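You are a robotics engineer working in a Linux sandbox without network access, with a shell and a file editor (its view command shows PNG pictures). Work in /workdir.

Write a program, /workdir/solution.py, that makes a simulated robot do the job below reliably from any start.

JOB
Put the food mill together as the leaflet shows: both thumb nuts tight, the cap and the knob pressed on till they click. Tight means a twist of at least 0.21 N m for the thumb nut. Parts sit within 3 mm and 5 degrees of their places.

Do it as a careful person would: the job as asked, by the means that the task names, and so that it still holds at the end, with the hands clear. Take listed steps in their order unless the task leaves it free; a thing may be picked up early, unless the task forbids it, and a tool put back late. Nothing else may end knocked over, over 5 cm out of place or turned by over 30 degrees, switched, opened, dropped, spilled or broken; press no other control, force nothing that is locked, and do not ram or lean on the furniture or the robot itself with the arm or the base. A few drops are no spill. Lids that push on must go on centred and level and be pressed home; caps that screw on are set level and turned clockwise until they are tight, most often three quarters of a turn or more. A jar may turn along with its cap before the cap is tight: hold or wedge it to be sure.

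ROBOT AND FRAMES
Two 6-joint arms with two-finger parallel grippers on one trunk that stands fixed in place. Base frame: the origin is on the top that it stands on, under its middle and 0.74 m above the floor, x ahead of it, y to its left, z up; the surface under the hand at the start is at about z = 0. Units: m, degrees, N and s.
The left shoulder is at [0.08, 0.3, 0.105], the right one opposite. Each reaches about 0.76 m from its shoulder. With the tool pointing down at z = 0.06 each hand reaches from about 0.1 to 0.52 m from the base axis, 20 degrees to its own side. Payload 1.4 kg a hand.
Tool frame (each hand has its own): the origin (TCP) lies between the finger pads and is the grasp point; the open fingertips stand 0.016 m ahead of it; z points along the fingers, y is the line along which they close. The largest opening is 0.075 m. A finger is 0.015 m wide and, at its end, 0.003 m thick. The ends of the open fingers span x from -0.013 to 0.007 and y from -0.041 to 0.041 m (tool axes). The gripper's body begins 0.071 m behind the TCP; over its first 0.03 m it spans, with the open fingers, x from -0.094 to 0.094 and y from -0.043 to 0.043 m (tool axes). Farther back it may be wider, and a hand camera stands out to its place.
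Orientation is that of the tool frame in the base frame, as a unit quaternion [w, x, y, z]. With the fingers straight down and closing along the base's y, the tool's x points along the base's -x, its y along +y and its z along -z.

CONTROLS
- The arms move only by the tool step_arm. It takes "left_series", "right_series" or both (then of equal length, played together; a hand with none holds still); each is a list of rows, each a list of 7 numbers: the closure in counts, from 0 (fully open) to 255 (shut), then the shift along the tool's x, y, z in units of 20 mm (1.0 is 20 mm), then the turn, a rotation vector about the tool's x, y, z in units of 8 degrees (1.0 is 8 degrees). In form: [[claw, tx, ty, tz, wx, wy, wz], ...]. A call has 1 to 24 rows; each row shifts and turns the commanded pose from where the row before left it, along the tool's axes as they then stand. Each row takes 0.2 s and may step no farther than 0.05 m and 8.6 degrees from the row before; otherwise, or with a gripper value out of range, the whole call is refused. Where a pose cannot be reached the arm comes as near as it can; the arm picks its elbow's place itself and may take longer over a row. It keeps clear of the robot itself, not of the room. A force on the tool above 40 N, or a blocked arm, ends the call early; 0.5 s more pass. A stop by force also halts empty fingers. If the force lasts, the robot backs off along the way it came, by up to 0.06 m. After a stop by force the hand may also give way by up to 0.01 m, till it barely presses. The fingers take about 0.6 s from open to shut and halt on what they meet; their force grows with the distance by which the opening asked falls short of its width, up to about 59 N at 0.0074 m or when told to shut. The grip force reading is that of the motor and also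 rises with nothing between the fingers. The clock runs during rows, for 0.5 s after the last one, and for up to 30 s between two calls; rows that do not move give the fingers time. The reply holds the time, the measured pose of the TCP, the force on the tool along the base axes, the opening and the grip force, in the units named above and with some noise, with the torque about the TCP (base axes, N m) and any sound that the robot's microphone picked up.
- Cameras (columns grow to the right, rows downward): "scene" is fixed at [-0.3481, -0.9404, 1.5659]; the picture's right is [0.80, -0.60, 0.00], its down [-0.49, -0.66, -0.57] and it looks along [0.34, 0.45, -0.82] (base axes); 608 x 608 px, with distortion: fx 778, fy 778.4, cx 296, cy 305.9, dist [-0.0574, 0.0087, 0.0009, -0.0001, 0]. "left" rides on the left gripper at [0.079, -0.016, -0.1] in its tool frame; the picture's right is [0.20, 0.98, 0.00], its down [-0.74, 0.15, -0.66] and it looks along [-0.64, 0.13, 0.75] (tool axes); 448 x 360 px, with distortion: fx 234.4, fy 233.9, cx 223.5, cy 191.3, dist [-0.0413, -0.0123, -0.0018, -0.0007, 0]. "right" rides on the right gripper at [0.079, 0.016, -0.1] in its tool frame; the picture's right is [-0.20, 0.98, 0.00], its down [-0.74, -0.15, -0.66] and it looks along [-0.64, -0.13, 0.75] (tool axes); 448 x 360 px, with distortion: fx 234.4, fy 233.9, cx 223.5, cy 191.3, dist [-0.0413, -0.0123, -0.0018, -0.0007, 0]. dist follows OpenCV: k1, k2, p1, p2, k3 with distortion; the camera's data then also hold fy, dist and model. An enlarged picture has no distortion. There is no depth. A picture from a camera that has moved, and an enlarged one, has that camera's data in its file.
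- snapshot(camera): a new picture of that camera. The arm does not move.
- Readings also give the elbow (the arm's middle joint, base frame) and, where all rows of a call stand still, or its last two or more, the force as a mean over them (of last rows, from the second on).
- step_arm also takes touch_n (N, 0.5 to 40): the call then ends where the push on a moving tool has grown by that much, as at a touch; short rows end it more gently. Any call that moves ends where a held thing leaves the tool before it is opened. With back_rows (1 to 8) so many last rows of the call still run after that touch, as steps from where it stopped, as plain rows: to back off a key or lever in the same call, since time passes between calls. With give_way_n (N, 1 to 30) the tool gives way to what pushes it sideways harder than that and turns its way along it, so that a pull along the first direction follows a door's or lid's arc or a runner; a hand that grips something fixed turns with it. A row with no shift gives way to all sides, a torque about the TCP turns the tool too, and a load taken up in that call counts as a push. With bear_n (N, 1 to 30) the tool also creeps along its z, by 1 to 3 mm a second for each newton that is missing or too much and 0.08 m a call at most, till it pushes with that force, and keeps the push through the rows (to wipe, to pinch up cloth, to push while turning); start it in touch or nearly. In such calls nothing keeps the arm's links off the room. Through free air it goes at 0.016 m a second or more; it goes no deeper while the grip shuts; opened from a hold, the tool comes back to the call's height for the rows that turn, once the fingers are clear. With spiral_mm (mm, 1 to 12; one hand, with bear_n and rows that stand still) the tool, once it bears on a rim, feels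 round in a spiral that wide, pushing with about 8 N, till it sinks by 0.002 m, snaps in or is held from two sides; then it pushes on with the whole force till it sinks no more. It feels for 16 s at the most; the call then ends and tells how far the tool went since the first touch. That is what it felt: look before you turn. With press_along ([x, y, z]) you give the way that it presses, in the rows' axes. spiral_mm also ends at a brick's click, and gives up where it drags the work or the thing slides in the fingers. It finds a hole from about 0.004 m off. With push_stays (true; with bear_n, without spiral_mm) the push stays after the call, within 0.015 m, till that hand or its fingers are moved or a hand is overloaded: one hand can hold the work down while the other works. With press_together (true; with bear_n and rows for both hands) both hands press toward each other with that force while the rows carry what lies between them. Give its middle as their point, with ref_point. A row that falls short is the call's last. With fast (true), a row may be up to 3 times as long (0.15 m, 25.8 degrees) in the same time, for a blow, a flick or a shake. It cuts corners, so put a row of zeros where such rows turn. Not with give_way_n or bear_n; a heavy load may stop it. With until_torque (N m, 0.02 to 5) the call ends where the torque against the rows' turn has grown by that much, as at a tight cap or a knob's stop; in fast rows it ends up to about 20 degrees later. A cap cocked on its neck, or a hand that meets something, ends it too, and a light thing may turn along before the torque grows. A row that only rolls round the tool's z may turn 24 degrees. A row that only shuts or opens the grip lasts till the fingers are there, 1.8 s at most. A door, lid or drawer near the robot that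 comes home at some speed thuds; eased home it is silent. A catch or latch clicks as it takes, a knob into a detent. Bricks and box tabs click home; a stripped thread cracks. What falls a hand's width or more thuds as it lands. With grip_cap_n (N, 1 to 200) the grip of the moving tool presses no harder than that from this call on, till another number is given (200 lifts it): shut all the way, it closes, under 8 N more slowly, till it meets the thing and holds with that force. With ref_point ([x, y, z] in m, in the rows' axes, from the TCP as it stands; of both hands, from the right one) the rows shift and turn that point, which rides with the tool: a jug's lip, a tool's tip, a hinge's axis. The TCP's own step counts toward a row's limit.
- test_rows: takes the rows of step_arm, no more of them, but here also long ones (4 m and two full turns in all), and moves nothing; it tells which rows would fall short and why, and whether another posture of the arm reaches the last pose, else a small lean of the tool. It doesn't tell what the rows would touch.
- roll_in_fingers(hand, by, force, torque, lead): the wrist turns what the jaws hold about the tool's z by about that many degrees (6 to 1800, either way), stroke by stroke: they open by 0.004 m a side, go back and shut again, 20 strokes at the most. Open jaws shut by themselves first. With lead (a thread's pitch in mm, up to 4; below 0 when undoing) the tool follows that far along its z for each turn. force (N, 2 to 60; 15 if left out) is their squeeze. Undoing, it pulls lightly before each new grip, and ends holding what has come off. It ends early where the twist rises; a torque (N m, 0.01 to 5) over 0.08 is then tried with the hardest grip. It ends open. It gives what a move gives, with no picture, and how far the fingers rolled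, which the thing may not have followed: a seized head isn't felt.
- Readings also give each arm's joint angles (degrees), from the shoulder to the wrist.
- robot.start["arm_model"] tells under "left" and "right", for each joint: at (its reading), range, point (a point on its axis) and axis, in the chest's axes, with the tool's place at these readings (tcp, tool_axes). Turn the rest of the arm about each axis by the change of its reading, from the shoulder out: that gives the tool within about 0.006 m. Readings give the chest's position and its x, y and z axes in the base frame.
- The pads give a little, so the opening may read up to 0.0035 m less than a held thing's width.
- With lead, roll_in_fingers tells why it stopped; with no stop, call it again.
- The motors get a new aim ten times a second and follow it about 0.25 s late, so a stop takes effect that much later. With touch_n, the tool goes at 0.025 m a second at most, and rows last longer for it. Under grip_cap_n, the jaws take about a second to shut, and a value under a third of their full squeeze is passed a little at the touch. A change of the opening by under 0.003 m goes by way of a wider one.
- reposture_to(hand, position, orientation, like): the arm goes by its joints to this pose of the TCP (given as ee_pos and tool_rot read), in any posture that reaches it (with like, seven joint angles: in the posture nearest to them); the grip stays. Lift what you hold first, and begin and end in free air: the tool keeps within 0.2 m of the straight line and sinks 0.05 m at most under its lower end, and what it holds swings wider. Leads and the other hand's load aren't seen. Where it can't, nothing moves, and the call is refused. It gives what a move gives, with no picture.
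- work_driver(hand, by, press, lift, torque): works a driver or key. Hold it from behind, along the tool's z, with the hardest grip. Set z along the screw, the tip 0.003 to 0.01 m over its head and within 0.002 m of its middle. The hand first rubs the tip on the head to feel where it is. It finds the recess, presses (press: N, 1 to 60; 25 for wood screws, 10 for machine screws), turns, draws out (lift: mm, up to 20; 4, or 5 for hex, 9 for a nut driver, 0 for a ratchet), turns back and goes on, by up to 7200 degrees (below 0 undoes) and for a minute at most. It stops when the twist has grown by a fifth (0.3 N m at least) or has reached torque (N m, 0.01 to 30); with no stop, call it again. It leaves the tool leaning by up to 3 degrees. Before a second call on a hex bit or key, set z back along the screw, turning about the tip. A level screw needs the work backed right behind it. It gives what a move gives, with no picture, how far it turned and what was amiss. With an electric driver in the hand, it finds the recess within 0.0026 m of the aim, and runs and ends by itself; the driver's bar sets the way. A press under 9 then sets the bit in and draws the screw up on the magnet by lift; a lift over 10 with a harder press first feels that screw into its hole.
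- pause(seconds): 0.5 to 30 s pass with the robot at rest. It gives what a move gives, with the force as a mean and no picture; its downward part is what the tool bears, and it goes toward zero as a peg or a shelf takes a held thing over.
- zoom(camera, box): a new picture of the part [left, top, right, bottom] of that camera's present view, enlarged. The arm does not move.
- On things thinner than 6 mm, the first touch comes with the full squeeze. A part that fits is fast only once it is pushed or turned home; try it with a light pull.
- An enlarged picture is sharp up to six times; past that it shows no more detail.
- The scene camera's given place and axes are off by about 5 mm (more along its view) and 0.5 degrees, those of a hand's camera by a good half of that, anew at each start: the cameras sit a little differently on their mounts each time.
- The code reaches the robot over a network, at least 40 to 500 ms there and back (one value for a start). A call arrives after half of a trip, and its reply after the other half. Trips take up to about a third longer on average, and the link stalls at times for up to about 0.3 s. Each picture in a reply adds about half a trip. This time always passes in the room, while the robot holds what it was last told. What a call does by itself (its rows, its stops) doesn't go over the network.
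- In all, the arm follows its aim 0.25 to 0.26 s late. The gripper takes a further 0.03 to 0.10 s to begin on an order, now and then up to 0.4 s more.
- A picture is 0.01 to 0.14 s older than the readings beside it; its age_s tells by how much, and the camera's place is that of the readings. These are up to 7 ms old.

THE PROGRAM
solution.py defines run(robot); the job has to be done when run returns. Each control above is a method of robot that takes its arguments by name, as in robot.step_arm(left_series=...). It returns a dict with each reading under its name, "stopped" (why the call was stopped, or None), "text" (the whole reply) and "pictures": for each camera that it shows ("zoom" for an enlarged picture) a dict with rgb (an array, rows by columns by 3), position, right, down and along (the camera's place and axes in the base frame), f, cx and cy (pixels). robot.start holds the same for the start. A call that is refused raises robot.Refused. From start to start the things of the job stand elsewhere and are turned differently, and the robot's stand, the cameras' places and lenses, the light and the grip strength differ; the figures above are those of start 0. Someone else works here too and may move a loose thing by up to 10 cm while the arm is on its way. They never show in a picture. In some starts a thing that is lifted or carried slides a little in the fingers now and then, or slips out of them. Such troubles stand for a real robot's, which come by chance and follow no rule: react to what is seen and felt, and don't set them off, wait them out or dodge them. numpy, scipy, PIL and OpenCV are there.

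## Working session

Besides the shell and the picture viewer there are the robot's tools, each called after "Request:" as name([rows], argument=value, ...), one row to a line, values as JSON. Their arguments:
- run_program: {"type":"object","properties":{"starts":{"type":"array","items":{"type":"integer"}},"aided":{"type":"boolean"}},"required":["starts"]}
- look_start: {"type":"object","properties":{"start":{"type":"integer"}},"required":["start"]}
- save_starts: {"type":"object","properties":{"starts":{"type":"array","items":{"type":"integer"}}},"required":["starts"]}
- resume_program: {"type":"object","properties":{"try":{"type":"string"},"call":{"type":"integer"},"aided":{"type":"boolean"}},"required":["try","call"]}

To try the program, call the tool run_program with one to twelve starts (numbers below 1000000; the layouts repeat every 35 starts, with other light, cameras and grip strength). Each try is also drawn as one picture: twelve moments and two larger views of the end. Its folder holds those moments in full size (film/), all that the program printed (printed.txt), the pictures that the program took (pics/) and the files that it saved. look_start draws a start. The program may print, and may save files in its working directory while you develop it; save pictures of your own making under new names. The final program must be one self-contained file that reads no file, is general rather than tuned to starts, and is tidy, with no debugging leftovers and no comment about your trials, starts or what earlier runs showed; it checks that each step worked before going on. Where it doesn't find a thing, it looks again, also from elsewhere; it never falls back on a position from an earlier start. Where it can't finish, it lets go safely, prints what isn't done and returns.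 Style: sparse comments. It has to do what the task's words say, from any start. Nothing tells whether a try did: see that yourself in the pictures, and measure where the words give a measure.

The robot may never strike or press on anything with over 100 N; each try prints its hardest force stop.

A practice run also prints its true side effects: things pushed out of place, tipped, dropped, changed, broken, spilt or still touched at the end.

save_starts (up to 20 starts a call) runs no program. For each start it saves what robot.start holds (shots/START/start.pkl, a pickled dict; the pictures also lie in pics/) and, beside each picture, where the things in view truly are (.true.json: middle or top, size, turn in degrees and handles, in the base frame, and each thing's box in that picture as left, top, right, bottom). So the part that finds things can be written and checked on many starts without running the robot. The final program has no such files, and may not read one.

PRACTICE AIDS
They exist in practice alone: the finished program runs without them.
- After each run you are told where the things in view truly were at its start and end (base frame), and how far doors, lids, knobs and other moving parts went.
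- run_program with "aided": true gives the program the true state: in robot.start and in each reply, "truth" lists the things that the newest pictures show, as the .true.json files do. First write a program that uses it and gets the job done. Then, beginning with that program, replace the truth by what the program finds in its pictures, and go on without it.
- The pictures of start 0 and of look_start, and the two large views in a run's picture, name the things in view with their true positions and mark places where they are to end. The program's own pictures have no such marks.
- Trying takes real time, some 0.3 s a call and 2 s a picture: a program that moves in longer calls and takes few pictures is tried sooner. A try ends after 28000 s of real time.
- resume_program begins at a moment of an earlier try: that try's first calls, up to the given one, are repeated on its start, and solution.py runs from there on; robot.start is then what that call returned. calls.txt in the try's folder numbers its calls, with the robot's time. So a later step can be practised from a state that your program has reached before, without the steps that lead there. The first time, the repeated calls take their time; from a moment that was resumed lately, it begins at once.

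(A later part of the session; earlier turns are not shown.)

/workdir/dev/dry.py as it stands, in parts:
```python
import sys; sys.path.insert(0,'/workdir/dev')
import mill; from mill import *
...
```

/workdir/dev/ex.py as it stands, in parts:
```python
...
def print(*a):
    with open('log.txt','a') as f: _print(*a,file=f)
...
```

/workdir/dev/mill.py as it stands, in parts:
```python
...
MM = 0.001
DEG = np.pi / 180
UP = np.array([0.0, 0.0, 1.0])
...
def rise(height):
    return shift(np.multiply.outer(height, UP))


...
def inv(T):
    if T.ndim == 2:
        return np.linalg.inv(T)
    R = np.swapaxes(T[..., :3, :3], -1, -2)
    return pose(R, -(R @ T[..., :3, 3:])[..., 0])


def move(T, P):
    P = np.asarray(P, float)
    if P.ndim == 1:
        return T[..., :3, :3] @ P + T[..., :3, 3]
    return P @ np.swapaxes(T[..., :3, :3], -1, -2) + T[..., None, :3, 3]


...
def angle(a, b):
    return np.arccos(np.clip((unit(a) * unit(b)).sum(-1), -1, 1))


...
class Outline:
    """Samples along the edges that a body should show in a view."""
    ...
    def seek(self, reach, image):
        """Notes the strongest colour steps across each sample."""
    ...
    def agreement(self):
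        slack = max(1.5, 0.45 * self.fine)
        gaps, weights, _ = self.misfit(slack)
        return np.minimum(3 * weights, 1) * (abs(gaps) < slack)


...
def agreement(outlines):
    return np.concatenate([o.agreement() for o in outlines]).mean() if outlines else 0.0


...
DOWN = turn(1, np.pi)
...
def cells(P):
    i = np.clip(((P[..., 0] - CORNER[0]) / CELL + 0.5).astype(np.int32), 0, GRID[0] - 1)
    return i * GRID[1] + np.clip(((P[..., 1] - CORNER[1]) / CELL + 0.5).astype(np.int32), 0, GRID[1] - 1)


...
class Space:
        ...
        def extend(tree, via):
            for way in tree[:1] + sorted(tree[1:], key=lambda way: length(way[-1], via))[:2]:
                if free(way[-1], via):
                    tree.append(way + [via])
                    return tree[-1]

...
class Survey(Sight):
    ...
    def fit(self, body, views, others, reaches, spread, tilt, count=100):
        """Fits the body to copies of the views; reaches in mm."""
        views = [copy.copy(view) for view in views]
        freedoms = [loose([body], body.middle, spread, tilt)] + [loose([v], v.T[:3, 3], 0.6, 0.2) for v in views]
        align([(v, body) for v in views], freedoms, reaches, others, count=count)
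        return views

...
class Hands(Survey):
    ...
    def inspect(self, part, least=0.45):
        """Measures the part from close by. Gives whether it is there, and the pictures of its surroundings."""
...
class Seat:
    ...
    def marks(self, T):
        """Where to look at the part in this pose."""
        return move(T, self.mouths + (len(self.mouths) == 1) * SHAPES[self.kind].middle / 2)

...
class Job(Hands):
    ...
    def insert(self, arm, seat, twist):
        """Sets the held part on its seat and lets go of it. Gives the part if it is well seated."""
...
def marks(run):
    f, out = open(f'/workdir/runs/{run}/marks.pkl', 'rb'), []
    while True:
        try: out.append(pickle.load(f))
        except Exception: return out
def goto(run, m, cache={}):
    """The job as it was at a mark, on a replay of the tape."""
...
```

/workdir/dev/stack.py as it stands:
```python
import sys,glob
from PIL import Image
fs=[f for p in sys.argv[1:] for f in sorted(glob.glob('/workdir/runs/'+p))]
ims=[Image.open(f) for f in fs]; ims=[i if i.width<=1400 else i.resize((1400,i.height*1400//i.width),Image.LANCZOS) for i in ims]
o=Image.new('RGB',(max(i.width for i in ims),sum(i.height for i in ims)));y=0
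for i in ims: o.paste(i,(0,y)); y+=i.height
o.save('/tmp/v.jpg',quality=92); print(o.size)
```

```bash
cd /workdir; cat src/70_survey.py
```

```text
# ---------------------------------------------------------------- finding the parts

SHOWN, GROUND, FOREIGN, DARK, PALE, RED, TAN = 1 << np.arange(7, dtype=np.uint8)


def leaning(tilts, step=15, spins=(0,)):
    """Attitudes with these tilts toward all sides, about a step apart, each at these spins (degrees)."""
    counts = [max(round(360 * np.sin(tilt * DEG) / step), 1) for tilt in tilts]
    sides = [turn(2, np.arange(n) * 2 * np.pi / n) for n in counts]
    leans = np.vstack([Z @ turn(1, tilt * DEG) @ inv(Z) for Z, tilt in zip(sides, tilts)])
    return each(leans, turn(2, np.multiply(spins, DEG)))


def rolled(rolls, yaws):
    return each(turn(2, np.multiply(yaws, DEG)), turn(0, np.multiply(rolls, DEG)))


# Per kind: its tint and, for each way to lie, the blot that it makes (height, half length, radius in mm) and its attitudes.
LOOKS = {
    'bowl': (PALE, [(38, 0, 60, leaning([0, 8], 8))]),
    'bridge': (RED, [(15, 104, 12, rolled([0, 90], np.arange(-6, 7, 1.5)))]),
    'hopper': (FOREIGN, [(52, 0, 72, leaning([0, 9], 9, range(0, 180, 4)))]),
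    'sieve': (PALE, [(4, 0, 44, leaning([0, 7, 14, 21, 153], 7))]),
    'paddle': (DARK, [(10, 0, 34, leaning([0, 8, 16, 24, 32], 9, range(0, 180, 12))),
                      (28, 0, 22, each(turn(2, degrees(0, 360, 8)), turn(1, 115 * DEG) @ turn(2, degrees(21, -30, -23))))]),
    'tube': (DARK, [(60, 0, 10, leaning([0])), (11, 38, 10, turn(2, degrees(-10, 11, 4)) @ turn(1, np.pi / 2))]),
    'crank': (PALE, [(18, 30, 11, rolled([0, 90, -90], np.r_[-15:16:5, 165:196:5]))]),
    'knob': (TAN, [(20, 0, 12, leaning([0, 79, 180]))]),
    'bush': (PALE, [(26, 0, 11, leaning([0])), (14, 0, 12, leaning([35, 90]))]),
    'nut': (DARK, [(10, 0, 12, leaning([0, 18, 35, 90, 145, 180], 18))]),
    'cap': (RED, [(9, 0, 10, leaning([0, 35, 90, 180], 20))]),
}
COUNTS = {kind: 2 if kind in ('tube', 'nut') else 1 for kind in LOOKS}


def hues(rgb):
    """Red over green, blue over green and brightness, as logarithms."""
    r, g, b = np.moveaxis(np.log(cv2.blur(rgb, (3, 3)).astype(np.float32) + 6), -1, 0)
    return np.dstack([r - g, b - g, (r + g + b) / 3])


def grow(mask, by):
    size = np.ones((2 * abs(by) + 1,) * 2, np.uint8)
    return (cv2.dilate if by > 0 else cv2.erode)(np.uint8(mask), size) > 0


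def facing(view, point):
    """How well a view shows this point: its pixels per mm there, 0 if hidden."""
    P = move(inv(view.T), point)
    u = view.pixel(P)
    if P[2] < 0.03 or not view.shows(u, 6) or not view.flags[int(u[1]), int(u[0])] & SHOWN:
        return 0.0
    return view.f * MM / norm(P)


class Survey(Sight):
    """Knows where the parts lie and how high everything else is."""

    def sample_wood(self, views):
        spots = move(self.board.T, rng.uniform([-0.4, -0.15, 0], [0.4, -0.1, 0], (900, 3)))
        found = {}
        for view in views:
            u = view.project(spots)
            x, y = u[view.shows(u)].astype(int).T
            found.setdefault(view.arm, []).append(hues(view.rgb)[y, x][view.mask(view.obstacles(()))[y, x] == 0])
        overall = np.median(np.vstack([c for some in found.values() for c in some]), axis=0)
        self.wood = {arm: np.median(np.vstack(some + [[overall] * 50]), axis=0) for arm, some in found.items()}

    def shows_board(self, view, z):
        back = np.linalg.inv(view.on_level(z)).astype(np.float32)
        v, u = np.indices(view.size[::-1], np.float32)
        x, y, w = [a * u + b * v + c for a, b, c in back]
        return (w > 0) & (self.floor.ravel()[cells(np.dstack([x, y]) / np.maximum(w, 0.1)[..., None])] > 0)

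    def tint(self, view):
        """Sorts the view's pixels by colour."""
        warm, blue, light = np.moveaxis(hues(view.rgb) - self.wood[view.arm].astype(np.float32), -1, 0)
        board, rim = self.shows_board(view, 0) | self.shows_board(view, BOARD_TOP * MM), int(view.f / 80) + 1
        plain = (blue > -0.14) & (blue < 0.1) & (warm < 0.17) & (light > -1.15)
        green, wood = (warm < -0.33) & grow(board, rim), (blue - warm < 0.15) & ~grow(board, -rim)
        ground = plain & (green | wood | grow(board, rim) & ~grow(board, -rim))
        _, labels, stats, _ = cv2.connectedComponentsWithStats(np.uint8(grow(ground, -1)), connectivity=4)
        wide = (labels > 0) & (stats[labels, cv2.CC_STAT_AREA] > 1500)
        shown = ~grow(view.mask(view.obstacles(())), 2) & (view.rgb.max(2) > 0)
        red = warm > 0.35
        view.flags = shown * (SHOWN + GROUND * wide + FOREIGN * ~ground + RED * red
                              + DARK * (~ground & ~red & (light < -0.45))
                              + PALE * (~ground & ~red & (light > -0.15) & (blue > 0.03))
                              + TAN * ((blue < -0.13) & (warm > -0.12) & ~red & (light > -0.9)))
        return view

    def carve(self, views):
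        """Lowers the clutter wherever bare ground was seen through the air."""
        heights = np.full(GRID, 1.0, np.float32)
        for z in np.array([130, 100, 80, 64, 48, 36, 26, BOARD_TOP, 8, 0]) * MM:
            votes, looks = np.zeros((2, *GRID), np.uint8)
            for flags in (overhead(view, view.flags, z) for view in views if view.arm):
                votes += flags & GROUND > 0
                looks += flags & SHOWN
            heights[(votes > looks // 5) & (z > self.floor - MM)] = z
        self.unseen = np.minimum(self.unseen, heights)
        self.tidy()

    def tidy(self):
        """Takes what is known out of the clutter. Nothing is taken to rise steeply from open ground."""
        known = self.shadow(self.standing())
        for arm in self.arms:
            known |= norm(places() - arm.base[:2], axis=-1) < 0.075
        clutter = cv2.morphologyEx(self.unseen * ~known, cv2.MORPH_OPEN, np.ones((3, 3)))
        inland = cv2.distanceTransform(np.uint8(clutter > self.floor + MM), cv2.DIST_L2, 5) * CELL
        self.clutter = np.minimum(clutter, 0.065 + 2 * inland).clip(self.floor)
        self.slopes = np.minimum(clutter, 1.3 * inland).clip(self.floor)

    def shadow(self, bodies):
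        """The ground that these bodies hide."""
        under = stamp(np.zeros(GRID), bodies) > 0
        return grow(under, 4) | grow(under, 12) & (self.floor > 0)

    def tour(self, arm, spots, most, seen):
        """Pictures that together show the spots from several sides. seen: the cameras that looked before."""
        space = self.space(arm)
        q, cameras = self.pool(arm)
        k = rng.permutation(len(q))[:2500]
        k = k[space.clear(q[k], 0.02, load=self.loads.get(arm), shyness=0.012)][:700]
        q, cameras = q[k], np.concatenate([cameras[k], np.reshape(seen, (-1, 4, 4))])
        P = move(inv(cameras), spots)
        x, y, rays = P[..., 0] / P[..., 2], P[..., 1] / P[..., 2], unit(cameras[:, None, :3, 3] - spots)
        worth = ((P[..., 2] > 0.1) & (abs(x) < 0.85) & (abs(y + 0.48) < 0.28) & (rays[..., 2] > 0.5)
                 ) * np.clip((0.46 - norm(P, axis=2)) / 0.16, 0, 1)
        want, chosen = np.ones_like(worth), []

        def spend(k):
            want[:] *= 1 - worth[k] * (0.4 + 0.6 * np.clip(1 - angle(rays, rays[k]) / (35 * DEG), 0, 1))

        for k in range(len(q), len(cameras)):
            spend(k)
        for _ in range(most if len(q) else 0):
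            gains = (worth * want).sum(1)[:len(q)]
            if gains.max() < 0.022 * len(spots):
                break
            chosen.append(gains.argmax())
            spend(chosen[-1])
        views = []
        while chosen:
            k = min(chosen, key=lambda k: abs((q[k] - arm.q) * [2, 1, 1, 1, 1, 1]).max())
            chosen.remove(k)
            if self.go(arm, q[k], space):
                views.append(self.snap(arm))
        return views

    def shares(self, views, flag, height):
        """Per cell: the share of the views that show this flag at this height over the ground."""
        share = 0
        for floor in (0, BOARD_TOP * MM):
            hits, looks = np.zeros((2, *GRID), np.uint8)
            for view in views:
                flags = overhead(view, view.unknown, floor + height)
                hits += flags & flag > 0
                looks += flags & SHOWN
            share = share + hits / (looks + np.float32(0.7)) * (abs(self.floor - floor) < MM)
        return share

    def blots(self, views, bare, tint, height, half, radius):
        """Places and bearings at which most views show such a blot amid bare ground."""
        step = 1 + (half + radius > 30)
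        share, bare = (cv2.resize(np.float32(m), None, fx=1 / step, fy=1 / step, interpolation=cv2.INTER_AREA)
                       for m in (self.shares(views, tint, height * MM), bare))
        n = int((half + radius + 24) * MM / (step * CELL))
        around = (np.moveaxis(np.indices((2 * n + 1,) * 2), 0, -1) - n) * step * CELL / MM
        best, bearing = np.full((2, *share.shape), -1, np.float32)
        for yaw in degrees(0, 180, 5 if half else 180):
            x, y = np.moveaxis(around @ turn(2, yaw)[:2, :2], -1, 0)
            gap = np.hypot(np.maximum(abs(x) - half, 0), y) - radius
            inner, outer = (np.float32(m / m.sum()) for m in (gap < 0, (gap > 10) & (gap < 22)))
            score = cv2.filter2D(share, -1, inner - 0.7 * outer) * np.minimum(cv2.filter2D(bare, -1, outer) / 0.4, 1)
            bearing[score > best] = yaw
            best = np.maximum(best, score)
        apart = 2 * int((half + radius) * MM / (step * CELL)) + 1
        peaks = np.argwhere((best == cv2.dilate(best, np.ones((apart, apart)))) & (best > 0.12))
        return [(float(best[i, j]), CORNER + CELL * (step * np.array([i, j]) + (step - 1) / 2), float(bearing[i, j]))
                for i, j in peaks]

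    def likeness(self, body, views, others):
        """How well the views bear the body out, by its edges and by its tint."""
        scores = []
        for view in views:
            outline = Outline(view, body, others, 120)
            if len(outline) > 8 and outline.share > 0.3:
                outline.seek(3, view.rgb)
                x, y = np.round((outline.u * 3 + outline.u.mean(0)) / 4).astype(int).T
                share = (view.flags[y, x] & LOOKS[body.kind][0] > 0).mean()
                scores.append(outline.agreement().mean() * min(0.5 + share, 1))
        return np.sum(scores) / (len(scores) + 0.25)

    def fit(self, body, views, others, reaches, spread, tilt, count=100):
        """Fits the body to copies of the views; reaches in mm."""
        views = [copy.copy(view) for view in views]
        freedoms = [loose([body], body.middle, spread, tilt)] + [loose([v], v.T[:3, 3], 0.6, 0.2) for v in views]
        align([(v, body) for v in views], freedoms, reaches, others, count=count)
        return views

    def witnesses(self, views, kind, point, others, most=5):
        """The views that show such a part here best, from different sides."""
        probe, chosen = Body(SHAPES[kind], shift(point - SHAPES[kind].middle)), []
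        for view in sorted(views, key=lambda v: -facing(v, point)):
            if facing(view, point) and len(chosen) < most \
                    and all(angle(view.T[:3, 3] - point, v.T[:3, 3] - point) > 12 * DEG for v in chosen) \
                    and Outline(view, probe, others, 40).share > 0.55:
                chosen.append(view)
        return chosen

    def guesses(self, kind, attitudes, place, views):
        """The likeliest poses for a part that lies near this place, with their votes."""
        mesh = SHAPES[kind]
        grain = (3 if mesh.radius > 0.04 else 2) * MM
        poses = shift([*place, 0]) @ attitudes @ shift(-mesh.heart)
        poses = rise(-(poses[:, 2, :3] @ mesh.points.T).min(1) - poses[:, 2, 3]) @ poses
        ground = self.floor.ravel()[cells(place + lattice(mesh.radius + 0.01, mesh.radius / 3)[:, :2])]
        heights = np.arange(ground.min(), ground.max() + (0.013 if kind in ('bridge', 'crank') else MM), 4 * MM)
        shifts = lattice(6 * grain, grain, heights)
        score = np.mean([votes(v, mesh, poses, shifts, grain, v.unknown & SHOWN == 0) for v in views], axis=0)
        best, out = score.max(1) - 0.8 * score.mean(), []
        for k in np.argsort(-best)[:40]:
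            if len(out) < 4 and all(angle(poses[k, :3, 2], T[:3, 2]) > 12 * DEG for _, T in out):
                out.append((float(best[k]), shift(shifts[score[k].argmax()]) @ poses[k]))
        return [guess for guess in out if guess[0] > 0.7 * out[0][0]]

    def recognise(self, kind, poses, views, others):
        """The best fit that starts from one of these poses, and its likeness."""
        tried = []
        for T in poses:
            body = Body(SHAPES[kind], T, kind)
            near = [b for b in others if norm(b.middle - body.middle) < b.mesh.radius + 0.2]
            fitted = self.fit(body, views, near, (4, 2.5, 1.2), 3, 3)
            if kind in ('hopper', 'paddle'):
                find_spin(body, fitted, 90)
                fitted = self.fit(body, fitted, near, (2.5, 1.2), 2, 2)
            tried.append((body, self.likeness(body, fitted, near)))
        return max(tried, key=lambda found: found[1])

    def search(self, kind, views, count=1, near=None, but=()):
        """Finds so many parts of a kind that are not known yet."""
        tint, ways = LOOKS[kind]
        others, suspects, found = self.standing(but), [], []
        for view in views:
            view.unknown = view.flags * ~grow(view.mask(view.obstacles(others)), 1)
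        bare = grow(self.shares(views, GROUND, 0) > 0.2, 1)
        blots = [(*blot, way) for way in ways for blot in self.blots(views, bare, tint, *way[:3])]
        blots = [b for b in blots if (near is None or norm(b[1] - near[:2]) < 0.16)
                 and (abs((b[1] - self.board.middle[:2]) @ self.board.T[:2, :2]) < [0.62, 0.33]).all()]
        blots.sort(key=lambda blot: -blot[0])
        for strength, place, yaw, (height, *_, attitudes) in blots[:4 if SHAPES[kind].radius > 0.04 else 20]:
            if sum(s[0] > 0.42 for s in suspects) >= count + 1 or strength < 0.25 * blots[0][0]:
                break
            among = self.witnesses(views, kind, np.r_[place, self.floor.ravel()[cells(place)] + height * MM], others)
            if among:
                guesses = self.guesses(kind, turn(2, yaw) @ attitudes, place, among)
                mesh = SHAPES[kind]
                around = move(guesses[0][1], mesh.middle) + (mesh.radius + 4 * MM) * turn(2, degrees(0, 360, 15))[:, :3, 0]
                score = (guesses[0][0] + 0.2 * strength) * min(0.3 + bare.ravel()[cells(around)].mean(), 1)
                suspects.append((score, strength, [T for _, T in guesses], among))
        for score, strength, poses, among in sorted(suspects, key=lambda s: -s[0])[:count + 2]:
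            body, likeness = self.recognise(kind, poses, among, others)
            log('  blot', kind, strength, body.middle, float(score), float(likeness), len(among), len(suspects))  # DEV
            if likeness > 0.42:
                found.append((likeness + 2 * score, body))
        bodies = []
        for _, body in sorted(found, key=lambda f: -f[0]):
            if len(bodies) < count and all(norm(body.middle - b.middle) > 0.018 for b in bodies + others):
                bodies.append(body)
        return bodies

    def tumble(self, mesh, centre, reach, count, relief):
        """Random poses in which a part might come to rest around this place."""
        dots = np.float32(mesh.dots(max(mesh.radius / 5, 6 * MM)) - mesh.heart)

        def landed(T):
            P = move(np.float32(T), dots)
            return rise((relief.ravel()[cells(P)] - P[..., 2]).max(1)) @ T

        places = turn(2, rng.uniform(0, 2 * np.pi, count))[:, :3, 0] * reach * np.sqrt(rng.random((count, 1)))
        T = landed(pose(Rotation.from_quat(rng.normal(size=(count, 4))).as_matrix(), centre + places))
        for step in np.geomspace(0.5, MM / mesh.radius, 26):
            jolts = pose(Rotation.from_rotvec(rng.normal(0, step, (count, 3))).as_matrix(), rng.normal(0, MM, (count, 3)))
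            tried = landed(T @ jolts)
            lower = tried[:, 2, 3] < T[:, 2, 3]
            T[lower] = tried[lower]
        return T @ shift(-mesh.heart)

    def scan(self, kind, views, others, centre, reach, rounds=18):
        """Finds a fallen part by its edges alone, however it lies and on whatever. Gives the best fit and its likeness."""
        mesh, relief, views = SHAPES[kind], stamp(self.floor, others), [copy.copy(view) for view in views]
        grain = (3 if mesh.radius > 0.04 else 2) * MM
        lower, upper = (edge(relief, np.ones((5, 5))).ravel() for edge in (cv2.erode, cv2.dilate))
        for view in views:
            view.maps, view.known = {}, view.mask(view.obstacles(()))
            for outline in (Outline(view, body, others, 900) for body in others):
                for x, y in np.round(outline.u).astype(int).tolist():
                    cv2.circle(view.known, (x, y), round(1.2 * outline.fine + 1), 1, -1)

        def credit(poses):
            """Less than 1 for poses that sink into what stands there or float over it."""
            P = move(poses, mesh.dots(max(mesh.radius / 6, 5 * MM)))
            sunk, afloat = (lower[cells(P)] - P[..., 2]).max(1), (P[..., 2] - upper[cells(P)]).min(1)
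            return 1 - 50 * np.clip(np.maximum(sunk - 3 * MM, afloat - 10 * MM), 0, 8 * MM)

        def likeliest(poses, shifts, count):
            score = sum(votes(view, mesh, poses, shifts, grain) for view in views)
            poses = shift(shifts[score.argmax(1)]) @ poses
            ranked, best = poses[np.argsort(-score.max(1) * credit(poses))], []
            while len(ranked) and len(best) < count:
                best.append(ranked[0])
                ranked = ranked[norm(move(ranked, mesh.middle) - move(ranked[0], mesh.middle), axis=1) > 3 * grain]
            return np.array(best)

        wide, close = lattice(3 * grain, grain, [-grain, 0, grain]), lattice(grain, grain, [-grain, 0, grain])
        poses = np.vstack([likeliest(self.tumble(mesh, centre, reach, 1500, relief), wide, 20) for _ in range(rounds)])
        for jolt, count in ((3, 80), (10, 50), (8, 30), (6, 20), (8, 14), (4, 14), (2.5, 10), (1.5, 8)):
            turns = rng.normal(0, min(jolt * MM / mesh.radius, 0.3), (6000 // len(poses), 3))
            turns[0] = 0
            jolts = pose(Rotation.from_rotvec(turns).as_matrix(), rng.permuted(turns, axis=1) * mesh.radius / 3)
            poses = likeliest(each(poses @ shift(mesh.heart), jolts) @ shift(-mesh.heart), close, count)
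        found = [self.recognise(kind, [T], views, others) for T in poses]
        log('  scan', kind, *[f'{b.middle} {s:.2f}' for b, s in found[:4]], max(s for _, s in found))  # DEV
        return max(found, key=lambda f: f[1] * credit(f[0].T[None])[0])

    def missing(self):
        held = self.parts + list(self.loads.values())
        return [(kind, n) for kind in COUNTS for n in [COUNTS[kind] - sum(b.kind == kind for b in held)] if n]

    def spots(self):
        return move(self.board.T, np.mgrid[-0.55:0.56:0.025, -0.17:0.26:0.025, 0.01:0.02].reshape(3, -1).T)

    def take_stock(self, views, near=None):
        self.carve([self.tint(view) for view in views])
        for kind, count in self.missing():
            self.parts += self.search(kind, views, count, near)
        self.tidy()

    def get_bearings(self):
        """Calibrates the arms and finds the parts."""
        self.rise_from_start()
        views = []
        for bearings in ((-80, -50, -20, 10, 40, 68), (-65, -35, -5, 25, 55, 85)):
            for arm in self.arms:
                self.park(self.other(arm))
                own = self.sweep(arm, bearings)
                self.calibrate_lens(arm, own)
                views += own
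                self.park(arm)
            views.append(self.snap(None))
            if self.find_foot(views):
                break
        else:
            raise Trouble('the foot of the mill is not to be seen')
        self.calibrate(views, [(40, 28), (20, 14), (7, 4)])
        self.sample_wood(views)
        self.carve([self.tint(view) for view in views])
        for arm in self.arms:
            views += self.tour(arm, self.spots(), 11, [view.T for view in views if view.arm])
            self.park(arm)
        if self.calibrate(views, [(16, 10), (7, 5), (4, 3)]) < 0.4:
            raise Trouble('the arms could not be calibrated')
        self.unseen = np.maximum(self.unseen, np.float32(0.16))
        self.take_stock(views)
        self.ceiling = 0.0
```

```bash
cd /workdir; sed -n 60,215p src/30_vision.py
```

```text
        return self.K @ np.c_[M[:, :2], M[:, 2] * z + M[:, 3]]


def hidden(P, mesh, M, slack):
    """Which of these points, in the camera's frame, lie behind the mesh."""
    out, rays = np.zeros(len(P), bool), unit(P)
    middle = move(M, mesh.middle)
    near = np.flatnonzero(middle @ middle - (rays @ middle) ** 2 < mesh.radius ** 2)
    front = mesh.faces[mesh.normals @ inv(M)[:3, 3] - mesh.levels > 1e-6] if len(near) else []
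    if len(front):
        a, b, c = move(M, mesh.points)[front.T]
        sides = np.cross([b, c, a], [c, a, b])
        sides = (sides / (sides[0] * a).sum(1)[:, None]).astype(np.float32)
        a, b, c = sides @ (P[near] - slack * rays[near]).T.astype(np.float32)
        out[near] = ((np.minimum(np.minimum(a, b), c) >= -1e-6) & (a + b + c > 1)).any(0)
    return out


class Outline:
    """Samples along the edges that a body should show in a view."""

    def __init__(self, view, body, others=(), count=240):
        self.view, self.body = view, body
        mesh, M = body.mesh, inv(view.T) @ body.T
        front = (mesh.normals @ inv(M)[:3, 3] > mesh.levels)[mesh.flanks]
        rim = front[:, 0] != front[:, 1]
        shown = np.flatnonzero(rim | (mesh.sharp & front[:, 0]))
        a, b = move(M, mesh.points)[mesh.edges[shown].T]
        length = np.minimum(norm(view.pixel(a) - view.pixel(b), axis=1), 700) * (np.maximum(a, b)[:, 2] > 0.03)
        ends = np.cumsum(length)
        at = np.arange(1, ends[-1], max(2.5, ends[-1] / (8 * count)))
        k = np.searchsorted(ends, at)
        P = b[k] + ((ends[k] - at) / length[k])[:, None] * (a - b)[k]
        keep = np.flatnonzero((P[:, 2] > 0.03) & view.shows(view.pixel(P)))
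        if len(keep) > count:
            keep = keep[np.linspace(0, len(keep) - 1, count).astype(int)]
        keep = keep[~hidden(P[keep], mesh, M, 0.4 * MM)]
        whole = len(keep)
        for other, N in view.obstacles(o for o in others if o is not body):
            if len(keep):
                keep = keep[~hidden(P[keep], other, N, 1.5 * MM)]
        self.share = len(keep) / max(whole, 1)
        P, k = P[keep], k[keep]
        self.points, self.u, self.rim = move(inv(M), P), view.pixel(P), rim[shown][k]
        self.ways, self.along = unit(b - a)[k] @ M[:3, :3], unit(view.pixel(P + 1e-3 * (b - a)[k]) - self.u)
        self.across = self.along[:, ::-1] * [1, -1]
        self.fine = view.f * MM / np.median(P[:, 2]) if len(P) else 1.0      # pixels per mm

    def __len__(self):
        return len(self.u)

    def seek(self, reach, image):
        """Notes the strongest colour steps across each sample."""
        offsets = np.arange(-int(reach) - 3, int(reach) + 4)
        line = self.u[:, None] + offsets[:, None] * self.across[:, None]
        profile = sum(cv2.remap(image, (line + side * self.along[:, None]).astype(np.float32), None, cv2.INTER_LINEAR,
                                borderMode=cv2.BORDER_REPLICATE).astype(np.float32) for side in (-1.3, 0, 1.3))
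        profile = profile.reshape(len(self), len(offsets), -1)
        step = norm(2 * (profile[:, 3:-1] - profile[:, 1:-3]) + (profile[:, 4:] - profile[:, :-4]) / 2, axis=2) / 18
        left, mid, right = step[:, :-2], step[:, 1:-1], step[:, 2:]
        peaks = np.where((mid >= left) & (mid > right) & (mid > 2.2), mid, 0)
        best = np.arange(len(self))[:, None], np.argsort(-peaks, axis=1)[:, :4]
        exact = offsets[3:-3] + (left - right) / 2 / np.minimum(left - 2 * mid + right, -1e-6)
        strength = peaks[best]
        self.found = np.where(strength > 0, exact[best], 1e3)
        self.trust = np.minimum(strength / 10, 1) * np.sqrt(strength / (strength[:, :1] + 1e-9))

    def misfit(self, scale):
        """Each sample's distance to its likeliest edge, its weight, and its slope over a twist of the body."""
        view, W = self.view, move(self.body.T, self.points)
        P = move(inv(view.T), W)
        gaps = self.found - ((view.pixel(P) - self.u) * self.across).sum(1)[:, None]
        weights = self.trust / (1 + (gaps / scale) ** 2) ** 2
        best = np.arange(len(P)), weights.argmax(1)
        slope = view.f / P[:, 2:] * np.c_[self.across, -(self.across * P[:, :2]).sum(1) / P[:, 2]] @ view.T[:3, :3].T
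        return gaps[best], weights[best], np.c_[slope, np.cross(W, slope)]

    def agreement(self):
        slack = max(1.5, 0.45 * self.fine)
        gaps, weights, _ = self.misfit(slack)
        return np.minimum(3 * weights, 1) * (abs(gaps) < slack)


class Freedom:
    """Unknowns that move views or bodies. Each member has a basis from the unknowns to its twist in the base frame."""

    def __init__(self, bases, spread, x=None):
        self.bases, self.spread = bases, np.asarray(spread, float)
        self.x = np.zeros(len(self.spread)) if x is None else x.copy()


def loose(members, pivot, slide, tilt, axes=np.eye(3)):
    """Lets the members move as one, by about so many mm along and degrees about the axes."""
    basis = np.block([[axes, np.cross(pivot, axes.T).T], [np.zeros((3, 3)), axes]])
    spread = np.r_[np.broadcast_to(slide, 3) * MM, np.broadcast_to(tilt, 3) * DEG]
    return Freedom({member: basis for member in members}, spread)


def depth_free(view, point):
    """Lets the camera slide toward the point, so that a slight error in a shape's size is not taken for depth."""
    return Freedom({view: np.r_[unit(point - view.T[:3, 3]), 0, 0, 0][:, None]}, [8 * MM])


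def align(pairs, freedoms, reaches, others=(), paint=None, count=240, pixels=False):
    """Moves what is free till the bodies' outlines lie on the views' edges. reaches: in mm, or in pixels."""
    ends = np.cumsum([0] + [len(f.x) for f in freedoms])
    bases = {}
    for f, a, b in zip(freedoms, ends, ends[1:]):
        for member, basis in f.bases.items():
            bases.setdefault(member, np.zeros((6, ends[-1])))[:, a:b] = basis
    x, prior = np.concatenate([f.x for f in freedoms]), np.concatenate([f.spread for f in freedoms]) ** -2
    for reach in reaches:
        outlines = [o for o in (Outline(view, body, others, count) for view, body in pairs) if len(o) > 3]
        for o in outlines:
            o.reach = reach if pixels else max(reach * o.fine, 3)
            o.seek(o.reach, paint(o.view, o.body) if paint else o.view.rgb)
        for share in (0.7, 0.5, 0.35, 0.25):
            H, g = np.diag(prior), -prior * x
            for o in outlines:
                scale = max(share * o.reach, 0.9)
                gaps, weights, J = o.misfit(scale)
                B = np.zeros((6, len(x))) + bases.get(o.body, 0) - bases.get(o.view, 0)
                Jw = J.T * weights / scale ** 2
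                H, g = H + B.T @ (Jw @ J) @ B, g + B.T @ (Jw @ gaps)
            step = np.linalg.solve(H, g)
            x += step
            for member, basis in bases.items():
                twist, at = basis @ step, member.T[:3, 3]
                member.T = shift(twist[:3] + np.cross(twist[3:], at)) @ spin(twist[3:], at) @ member.T
    for f, a, b in zip(freedoms, ends, ends[1:]):
        f.x = x[a:b]
    return outlines


def agreement(outlines):
    return np.concatenate([o.agreement() for o in outlines]).mean() if outlines else 0.0


def edge_maps(view, coarse):
    """Edge strength in eight directions, in the picture shrunk by this factor.

    Where the view has a mask of what is known, that counts for nothing, and the rest only as far as it stands out.
    """
    if coarse not in view.maps:
        image = cv2.GaussianBlur(view.rgb.astype(np.float32), (0, 0), 0.5 * coarse + 0.3)
        image = cv2.resize(image, None, fx=1 / coarse, fy=1 / coarse)
        gx, gy = cv2.Sobel(image, -1, 1, 0, scale=1 / 8), cv2.Sobel(image, -1, 0, 1, scale=1 / 8)
        xx, xy, yy = (gx * gx).sum(2), (gx * gy).sum(2), (gy * gy).sum(2)
        steep, way = np.sqrt(xx + yy), np.arctan2(2 * xy, xx - yy) / 2
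        strength = 255 * steep / (steep + 3) * steep / (cv2.dilate(steep, np.ones((3, 3))) + 1e-3)
        maps = [np.uint8(strength * np.cos(way - k * np.pi / 8) ** 6) for k in range(8)]
        maps = [np.maximum(m, cv2.dilate(m, np.ones((3, 3))) // 4 * 3) for m in maps]
        if view.known is not None:
            fresh = cv2.resize(view.known, image.shape[1::-1], interpolation=cv2.INTER_NEAREST) == 0
            maps = [np.uint8(np.clip(50 + fresh * (m - cv2.blur(np.float32(m), (13, 13))), 0, 255)) for m in maps]
        view.maps[coarse] = np.array(maps)
```

```bash
cd /workdir; for s in 7 10 12 14 16 19 55 58 81 85 87; do grep -h " inspect \(nut\|cap\|knob\)" runs/022_start$s/log.txt | sed "s/^ *[0-9.]* /$s /" | awk '{printf "%s %s %s %s tilt %s | ", $1,$2,$4,$5,$NF} END {print ""}'; done; ls runs/022_start10/fits | grep inspect_nut
```

```text
7 #511 inspect nut tilt 0.941 | 7 #650 inspect nut tilt 0.415 | 7 #831 inspect knob tilt 0.966 | 7 #869 inspect cap tilt 0.659 | 
10 #494 inspect nut tilt 0.514 | 10 #629 inspect nut tilt 85.385 | 10 #660 inspect nut tilt 0.786 | 
12 #553 inspect nut tilt 1.103 | 12 #708 inspect nut tilt 1.198 | 12 #858 inspect knob tilt 1.411 | 12 #894 inspect cap tilt 89.692 | 12 #926 inspect cap tilt 1.639 | 
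14 #573 inspect nut tilt 1.342 | 14 #591 inspect nut tilt 0.736 | 14 #713 inspect nut tilt 0.563 | 14 #886 inspect knob tilt 1.200 | 14 #927 inspect cap tilt 0.380 | 
16 #648 inspect nut tilt 1.411 | 16 #775 inspect nut tilt 1.063 | 16 #1329 inspect knob tilt 0.860 | 16 #1343 inspect knob tilt 4.147 | 16 #1382 inspect cap tilt 1.123 | 
19 #489 inspect nut tilt 1.414 | 19 #617 inspect nut tilt 1.576 | 19 #647 inspect nut tilt 0.917 | 19 #820 inspect knob tilt 0.826 | 19 #857 inspect cap tilt 0.862 | 
55 #496 inspect nut tilt 1.191 | 55 #620 inspect nut tilt 2.424 | 55 #780 inspect knob tilt 0.707 | 55 #818 inspect cap tilt 1.036 | 
58 #508 inspect nut tilt 0.229 | 58 #517 inspect nut tilt 93.131 | 58 #532 inspect nut tilt 0.634 | 58 #657 inspect nut tilt 1.334 | 58 #829 inspect knob tilt 79.721 | 58 #838 inspect knob tilt 82.754 | 58 #923 inspect knob tilt 81.544 | 58 #938 inspect knob tilt 93.890 | 58 #962 inspect knob tilt 94.005 | 58 #993 inspect knob tilt 0.912 | 58 #1032 inspect cap tilt 1.692 | 
81 #98 inspect cap tilt 0.764 | 81 #563 inspect nut tilt 0.831 | 81 #700 inspect nut tilt 1.005 | 81 #885 inspect knob tilt 0.662 | 81 #925 inspect cap tilt 0.671 | 
85 #91 inspect nut tilt 0.679 | 85 #688 inspect nut tilt 32.345 | 85 #717 inspect nut tilt 97.599 | 85 #725 inspect nut tilt 97.537 | 85 #736 inspect nut tilt 96.103 | 85 #744 inspect nut tilt 95.063 | 85 #753 inspect nut tilt 96.222 | 85 #780 inspect nut tilt 97.172 | 85 #846 inspect nut tilt 34.505 | 85 #875 inspect nut tilt 1.722 | 85 #1019 inspect nut tilt 87.681 | 85 #1086 inspect nut tilt 89.758 | 85 #1118 inspect nut tilt 73.650 | 85 #1140 inspect nut tilt 0.793 | 
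87 #98 inspect nut tilt 0.911 | 87 #134 inspect cap tilt 0.571 | 87 #582 inspect nut tilt 1.498 | 
0494_inspect_nut.jpg
0629_inspect_nut.jpg
0660_inspect_nut.jpg
```

```bash
cd /workdir; python dev/stack.py '022_start10/fits/0629_inspect*' '022_start10/fits/0660_inspect*' '022_start10/fits/0494_inspect*' '022_start58/fits/0517_inspect*'; python - <<'EOF'
import cv2
im=cv2.imread('/tmp/v.jpg'); im=im[:, :896]; h=im.shape[0]//2; cv2.imwrite('/tmp/v.jpg', cv2.resize(cv2.hconcat([im[:h],im[h:2*h]]),None,fx=0.85,fy=0.85))
EOF
```

```text
(1344, 1432)
```

View /tmp/v.jpg

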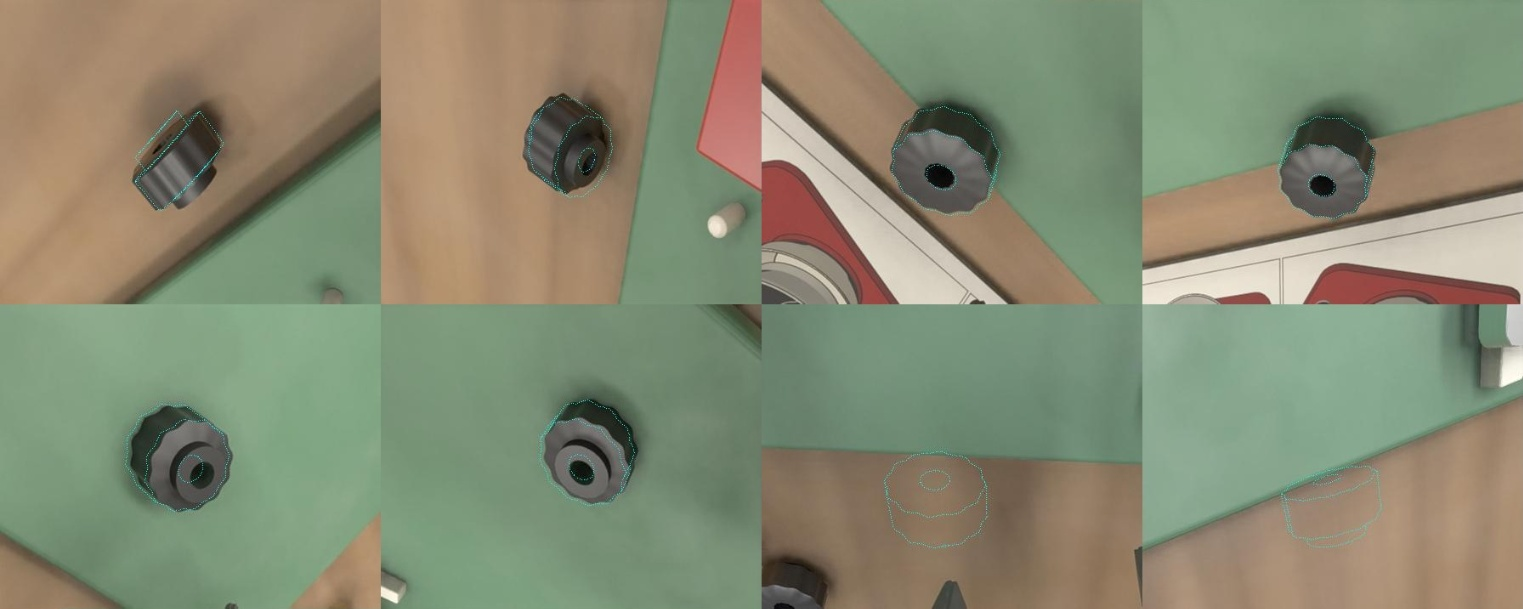

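```bash
cd /workdir; cat > /tmp/flip.py <<'EOF'
import sys; sys.path.insert(0,'/workdir/dev')
from mill import *
import mill; mill.log=lambda *a:None
class Got(Exception): pass
WAIST={'nut':11,'cap':8,'knob':26}
def length(body,views,others):
    tot=0
    for v in views:
        o=Outline(v,body,others,2000)
        if len(o)>8:
            o.seek(3,v.rgb); tot+=np.array([o.agreement().sum(),len(o)])*2.5/o.fine
    return tot
for s in sys.argv[1:]:
    run='022_start'+s
    for m in marks(run):
        if m[1]!='inspect': continue
        S,args=goto(run,m); part=args[0]
        if part.kind not in WAIST: continue
        orig=S.recognise; got=[]
        def rec(kind,poses,views,others):
            got.extend([poses,views,others]); raise Got
        S.recognise=rec
        try: S.inspect(part)
        except Got: pass
        except Exception as e: print(s,m[0],'err',repr(e)[:60]); continue
        if not got: continue
        poses,views,others=got; k=part.kind
        b,l=orig(k,poses,views,others)
        W=rise(WAIST[k]*MM); f,lf=orig(k,[b.T@W@DOWN@inv(W)],views,others)
        La=length(b,S.fit(b,views,others,(1.2,),1,1),others); Lb=length(f,S.fit(f,views,others,(1.2,),1,1),others)
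        print(s,m[0],k,'tilt %.0f l %.2f | flipped tilt %.0f l %.2f'%(angle(b.T[:3,2],UP)/DEG,l,angle(f.T[:3,2],UP)/DEG,lf),np.round(La),np.round(Lb),'dz %.1f %.1f'%tuple((move(x.T,x.mesh.points)[:,2].min()-S.floor.ravel()[cells(x.middle)])/MM for x in (b,f)),flush=True)
EOF
(timeout 550 python /tmp/flip.py 10 7 12 14 16 19 > /tmp/o1 2>&1 &  timeout 550 python /tmp/flip.py 58 55 81 87 85 > /tmp/o2 2>&1; wait); cat /tmp/o1 /tmp/o2
```

```text
10 486 err EOFError('tape ends or diverges at 490')
10 620 err EOFError('tape ends or diverges at 626')
10 652 err EOFError('tape ends or diverges at 655')
7 499 err EOFError('tape ends or diverges at 501')
7 638 err EOFError('tape ends or diverges at 642')
7 822 err EOFError('tape ends or diverges at 826')
7 860 err EOFError('tape ends or diverges at 865')
12 544 err EOFError('tape ends or diverges at 549')
12 701 err EOFError('tape ends or diverges at 704')
12 848 err EOFError('tape ends or diverges at 850')
12 886 err EOFError('tape ends or diverges at 889')
12 919 err EOFError('tape ends or diverges at 922')
14 562 err EOFError('tape ends or diverges at 566')
14 585 err EOFError('tape ends or diverges at 586')
14 706 err EOFError('tape ends or diverges at 709')
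14 874 err EOFError('tape ends or diverges at 885')
14 918 err EOFError('tape ends or diverges at 923')
16 640 err EOFError('tape ends or diverges at 644')
16 767 err EOFError('tape ends or diverges at 770')
16 1320 err EOFError('tape ends or diverges at 1324')
16 1337 err EOFError('tape ends or diverges at 1339')
16 1372 err EOFError('tape ends or diverges at 1377')
19 481 err EOFError('tape ends or diverges at 485')
19 610 err EOFError('tape ends or diverges at 612')
19 641 err EOFError('tape ends or diverges at 643')
19 812 err EOFError('tape ends or diverges at 816')
19 848 err EOFError('tape ends or diverges at 850')
58 499 err EOFError('tape ends or diverges at 504')
58 511 err EOFError('tape ends or diverges at 513')
58 526 err EOFError('tape ends or diverges at 528')
58 650 err EOFError('tape ends or diverges at 653')
58 821 err EOFError('tape ends or diverges at 825')
58 832 err EOFError('tape ends or diverges at 834')
58 917 err EOFError('tape ends or diverges at 919')
58 932 err EOFError('tape ends or diverges at 934')
58 956 err EOFError('tape ends or diverges at 958')
58 986 err EOFError('tape ends or diverges at 989')
58 1023 err EOFError('tape ends or diverges at 1025')
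55 488 err EOFError('tape ends or diverges at 492')
55 614 err EOFError('tape ends or diverges at 616')
55 772 err EOFError('tape ends or diverges at 776')
55 810 err EOFError('tape ends or diverges at 814')
81 88 cap tilt 1 l 0.89 | flipped tilt 178 l 0.62 [166. 166.] [183. 280.] dz 1.4 -2.0
81 551 err EOFError('tape ends or diverges at 556')
81 692 err EOFError('tape ends or diverges at 695')
81 878 err EOFError('tape ends or diverges at 881')
81 916 err EOFError('tape ends or diverges at 921')
87 88 nut tilt 1 l 0.77 | flipped tilt 179 l 0.41 [315. 350.] [256. 516.] dz 1.7 5.7
Traceback (most recent call last):
  File "/tmp/flip.py", line 28, in <module>
    b,l=orig(k,poses,views,others)
        ~~~~^^^^^^^^^^^^^^^^^^^^^^
  File "/tmp/flip.py", line 21, in rec
    got.extend([poses,views,others]); raise Got
                                      ^^^^^^^^^
Got
```

```bash
cd /workdir; grep -n "def views_between" -A16 dev/hooks.py; grep -n "def goto" -A14 dev/hooks.py;  grep -n "def mark(" -A16 dev/hooks.py
```

```text
146:def views_between(S, a, b):
147-    """The pictures of calls a+1..b."""
148-    R, out = S.robot, []
149-    for k in range(a + 1, min(b, len(R.calls)) + 1):
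150-        name, args, d = R.calls[k - 1]
151-        if isinstance(d, str): continue
152-        if name in ('snapshot', 'zoom'):
153-            NOW[1] = k - 1; out.append(S.snap({x.name: x for x in S.arms}.get(args['camera']), args.get('box'))); out[-1].zoomed = name == 'zoom'
154-        else: S.report(d)
155-    return out
156-MARKS = [None]
157-ALLGRIPS = list(GRIPS.values()) + MAKESHIFTS
133:def goto(run, m, cache={}):
134-    """The job as it was at a mark, on a replay of the tape."""
135-    n, name, L, args = m
136-    cp = [f for f in sorted(glob.glob(f'/workdir/runs/{run}/cp_*')) if int(f.split('cp_')[1][:4]) <= n and '_step' in f][-1]
137-    if cp not in cache:
138-        R = cache.get(run) or Replay(run); cache.clear(); cache[run] = R; cache[cp] = restore(R, cp.split('runs/')[1])[0]
139-    S = cache[cp]; BASE[0] = 0; NOW[1] = n; arms = {a.name: a for a in S.arms}
140-    for a, d in zip(S.arms, L['arms']): a.__dict__.update(copy.deepcopy(d))
141-    S.foot.T, S.home, S.origin = L['foot'].copy(), L['home'], L['origin']; S.parts = [Body(SHAPES[k], T.copy(), k) for k, T in L['parts']]
142-    S.mounted = [S.parts[i] for i in L['mounted']]; S.loads = {arms[a]: Body(SHAPES[k], T.copy(), k) for a, (k, T) in L['loads'].items()}; rng.bit_generator.state = L['rng']
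143-    for a, b in S.loads.items(): b.grip = ALLGRIPS[L['grips'][a.name]] if 'grips' in L else GRIPS[b.kind]
144-    S.last_seen, S.shunned, S.squeeze = dict(L.get('last_seen', {})), [(arms[a], T) for a, T in L.get('shunned', [])], L.get('squeeze')
145-    return S, [arms[x[1]] if x[0] == 'arm' else S.parts[x[1]] if x[0] == 'part' else Body(SHAPES[x[1]], x[2].copy(), x[1], ([b.grip for b in S.loads.values()] + [GRIPS[x[1]]])[0]) if x[0] == 'body' else Seat(S, *STEPS[x[1]]) if x[0] == 'seat' else x[1] for x in args]
146-def views_between(S, a, b):
147-    """The pictures of calls a+1..b."""
124:def mark(S, name, *args):
125-    if MARKS[0]:
126-        code = lambda x: ('arm', x.name) if isinstance(x, Arm) else ('part', S.parts.index(x)) if isinstance(x, Body) and x in S.parts else ('body', x.kind, x.T.copy()) if isinstance(x, Body) else ('seat', len(S.mounted) - (x.kind == 'nut' and len(S.mounted) > 8 and S.mounted[-1].kind == 'nut' and np.allclose(x.place[0, 3], STEPS[len(S.mounted) - 1][2] * MM))) if isinstance(x, Seat) else ('raw', x)
127-        pickle.dump((NOW[1], name, light(S), [code(x) for x in args]), MARKS[0]); MARKS[0].flush()
128-def marks(run):
129-    f, out = open(f'/workdir/runs/{run}/marks.pkl', 'rb'), []
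130-    while True:
131-        try: out.append(pickle.load(f))
132-        except Exception: return out
133-def goto(run, m, cache={}):
134-    """The job as it was at a mark, on a replay of the tape."""
135-    n, name, L, args = m
136-    cp = [f for f in sorted(glob.glob(f'/workdir/runs/{run}/cp_*')) if int(f.split('cp_')[1][:4]) <= n and '_step' in f][-1]
137-    if cp not in cache:
138-        R = cache.get(run) or Replay(run); cache.clear(); cache[run] = R; cache[cp] = restore(R, cp.split('runs/')[1])[0]
139-    S = cache[cp]; BASE[0] = 0; NOW[1] = n; arms = {a.name: a for a in S.arms}
140-    for a, d in zip(S.arms, L['arms']): a.__dict__.update(copy.deepcopy(d))
```

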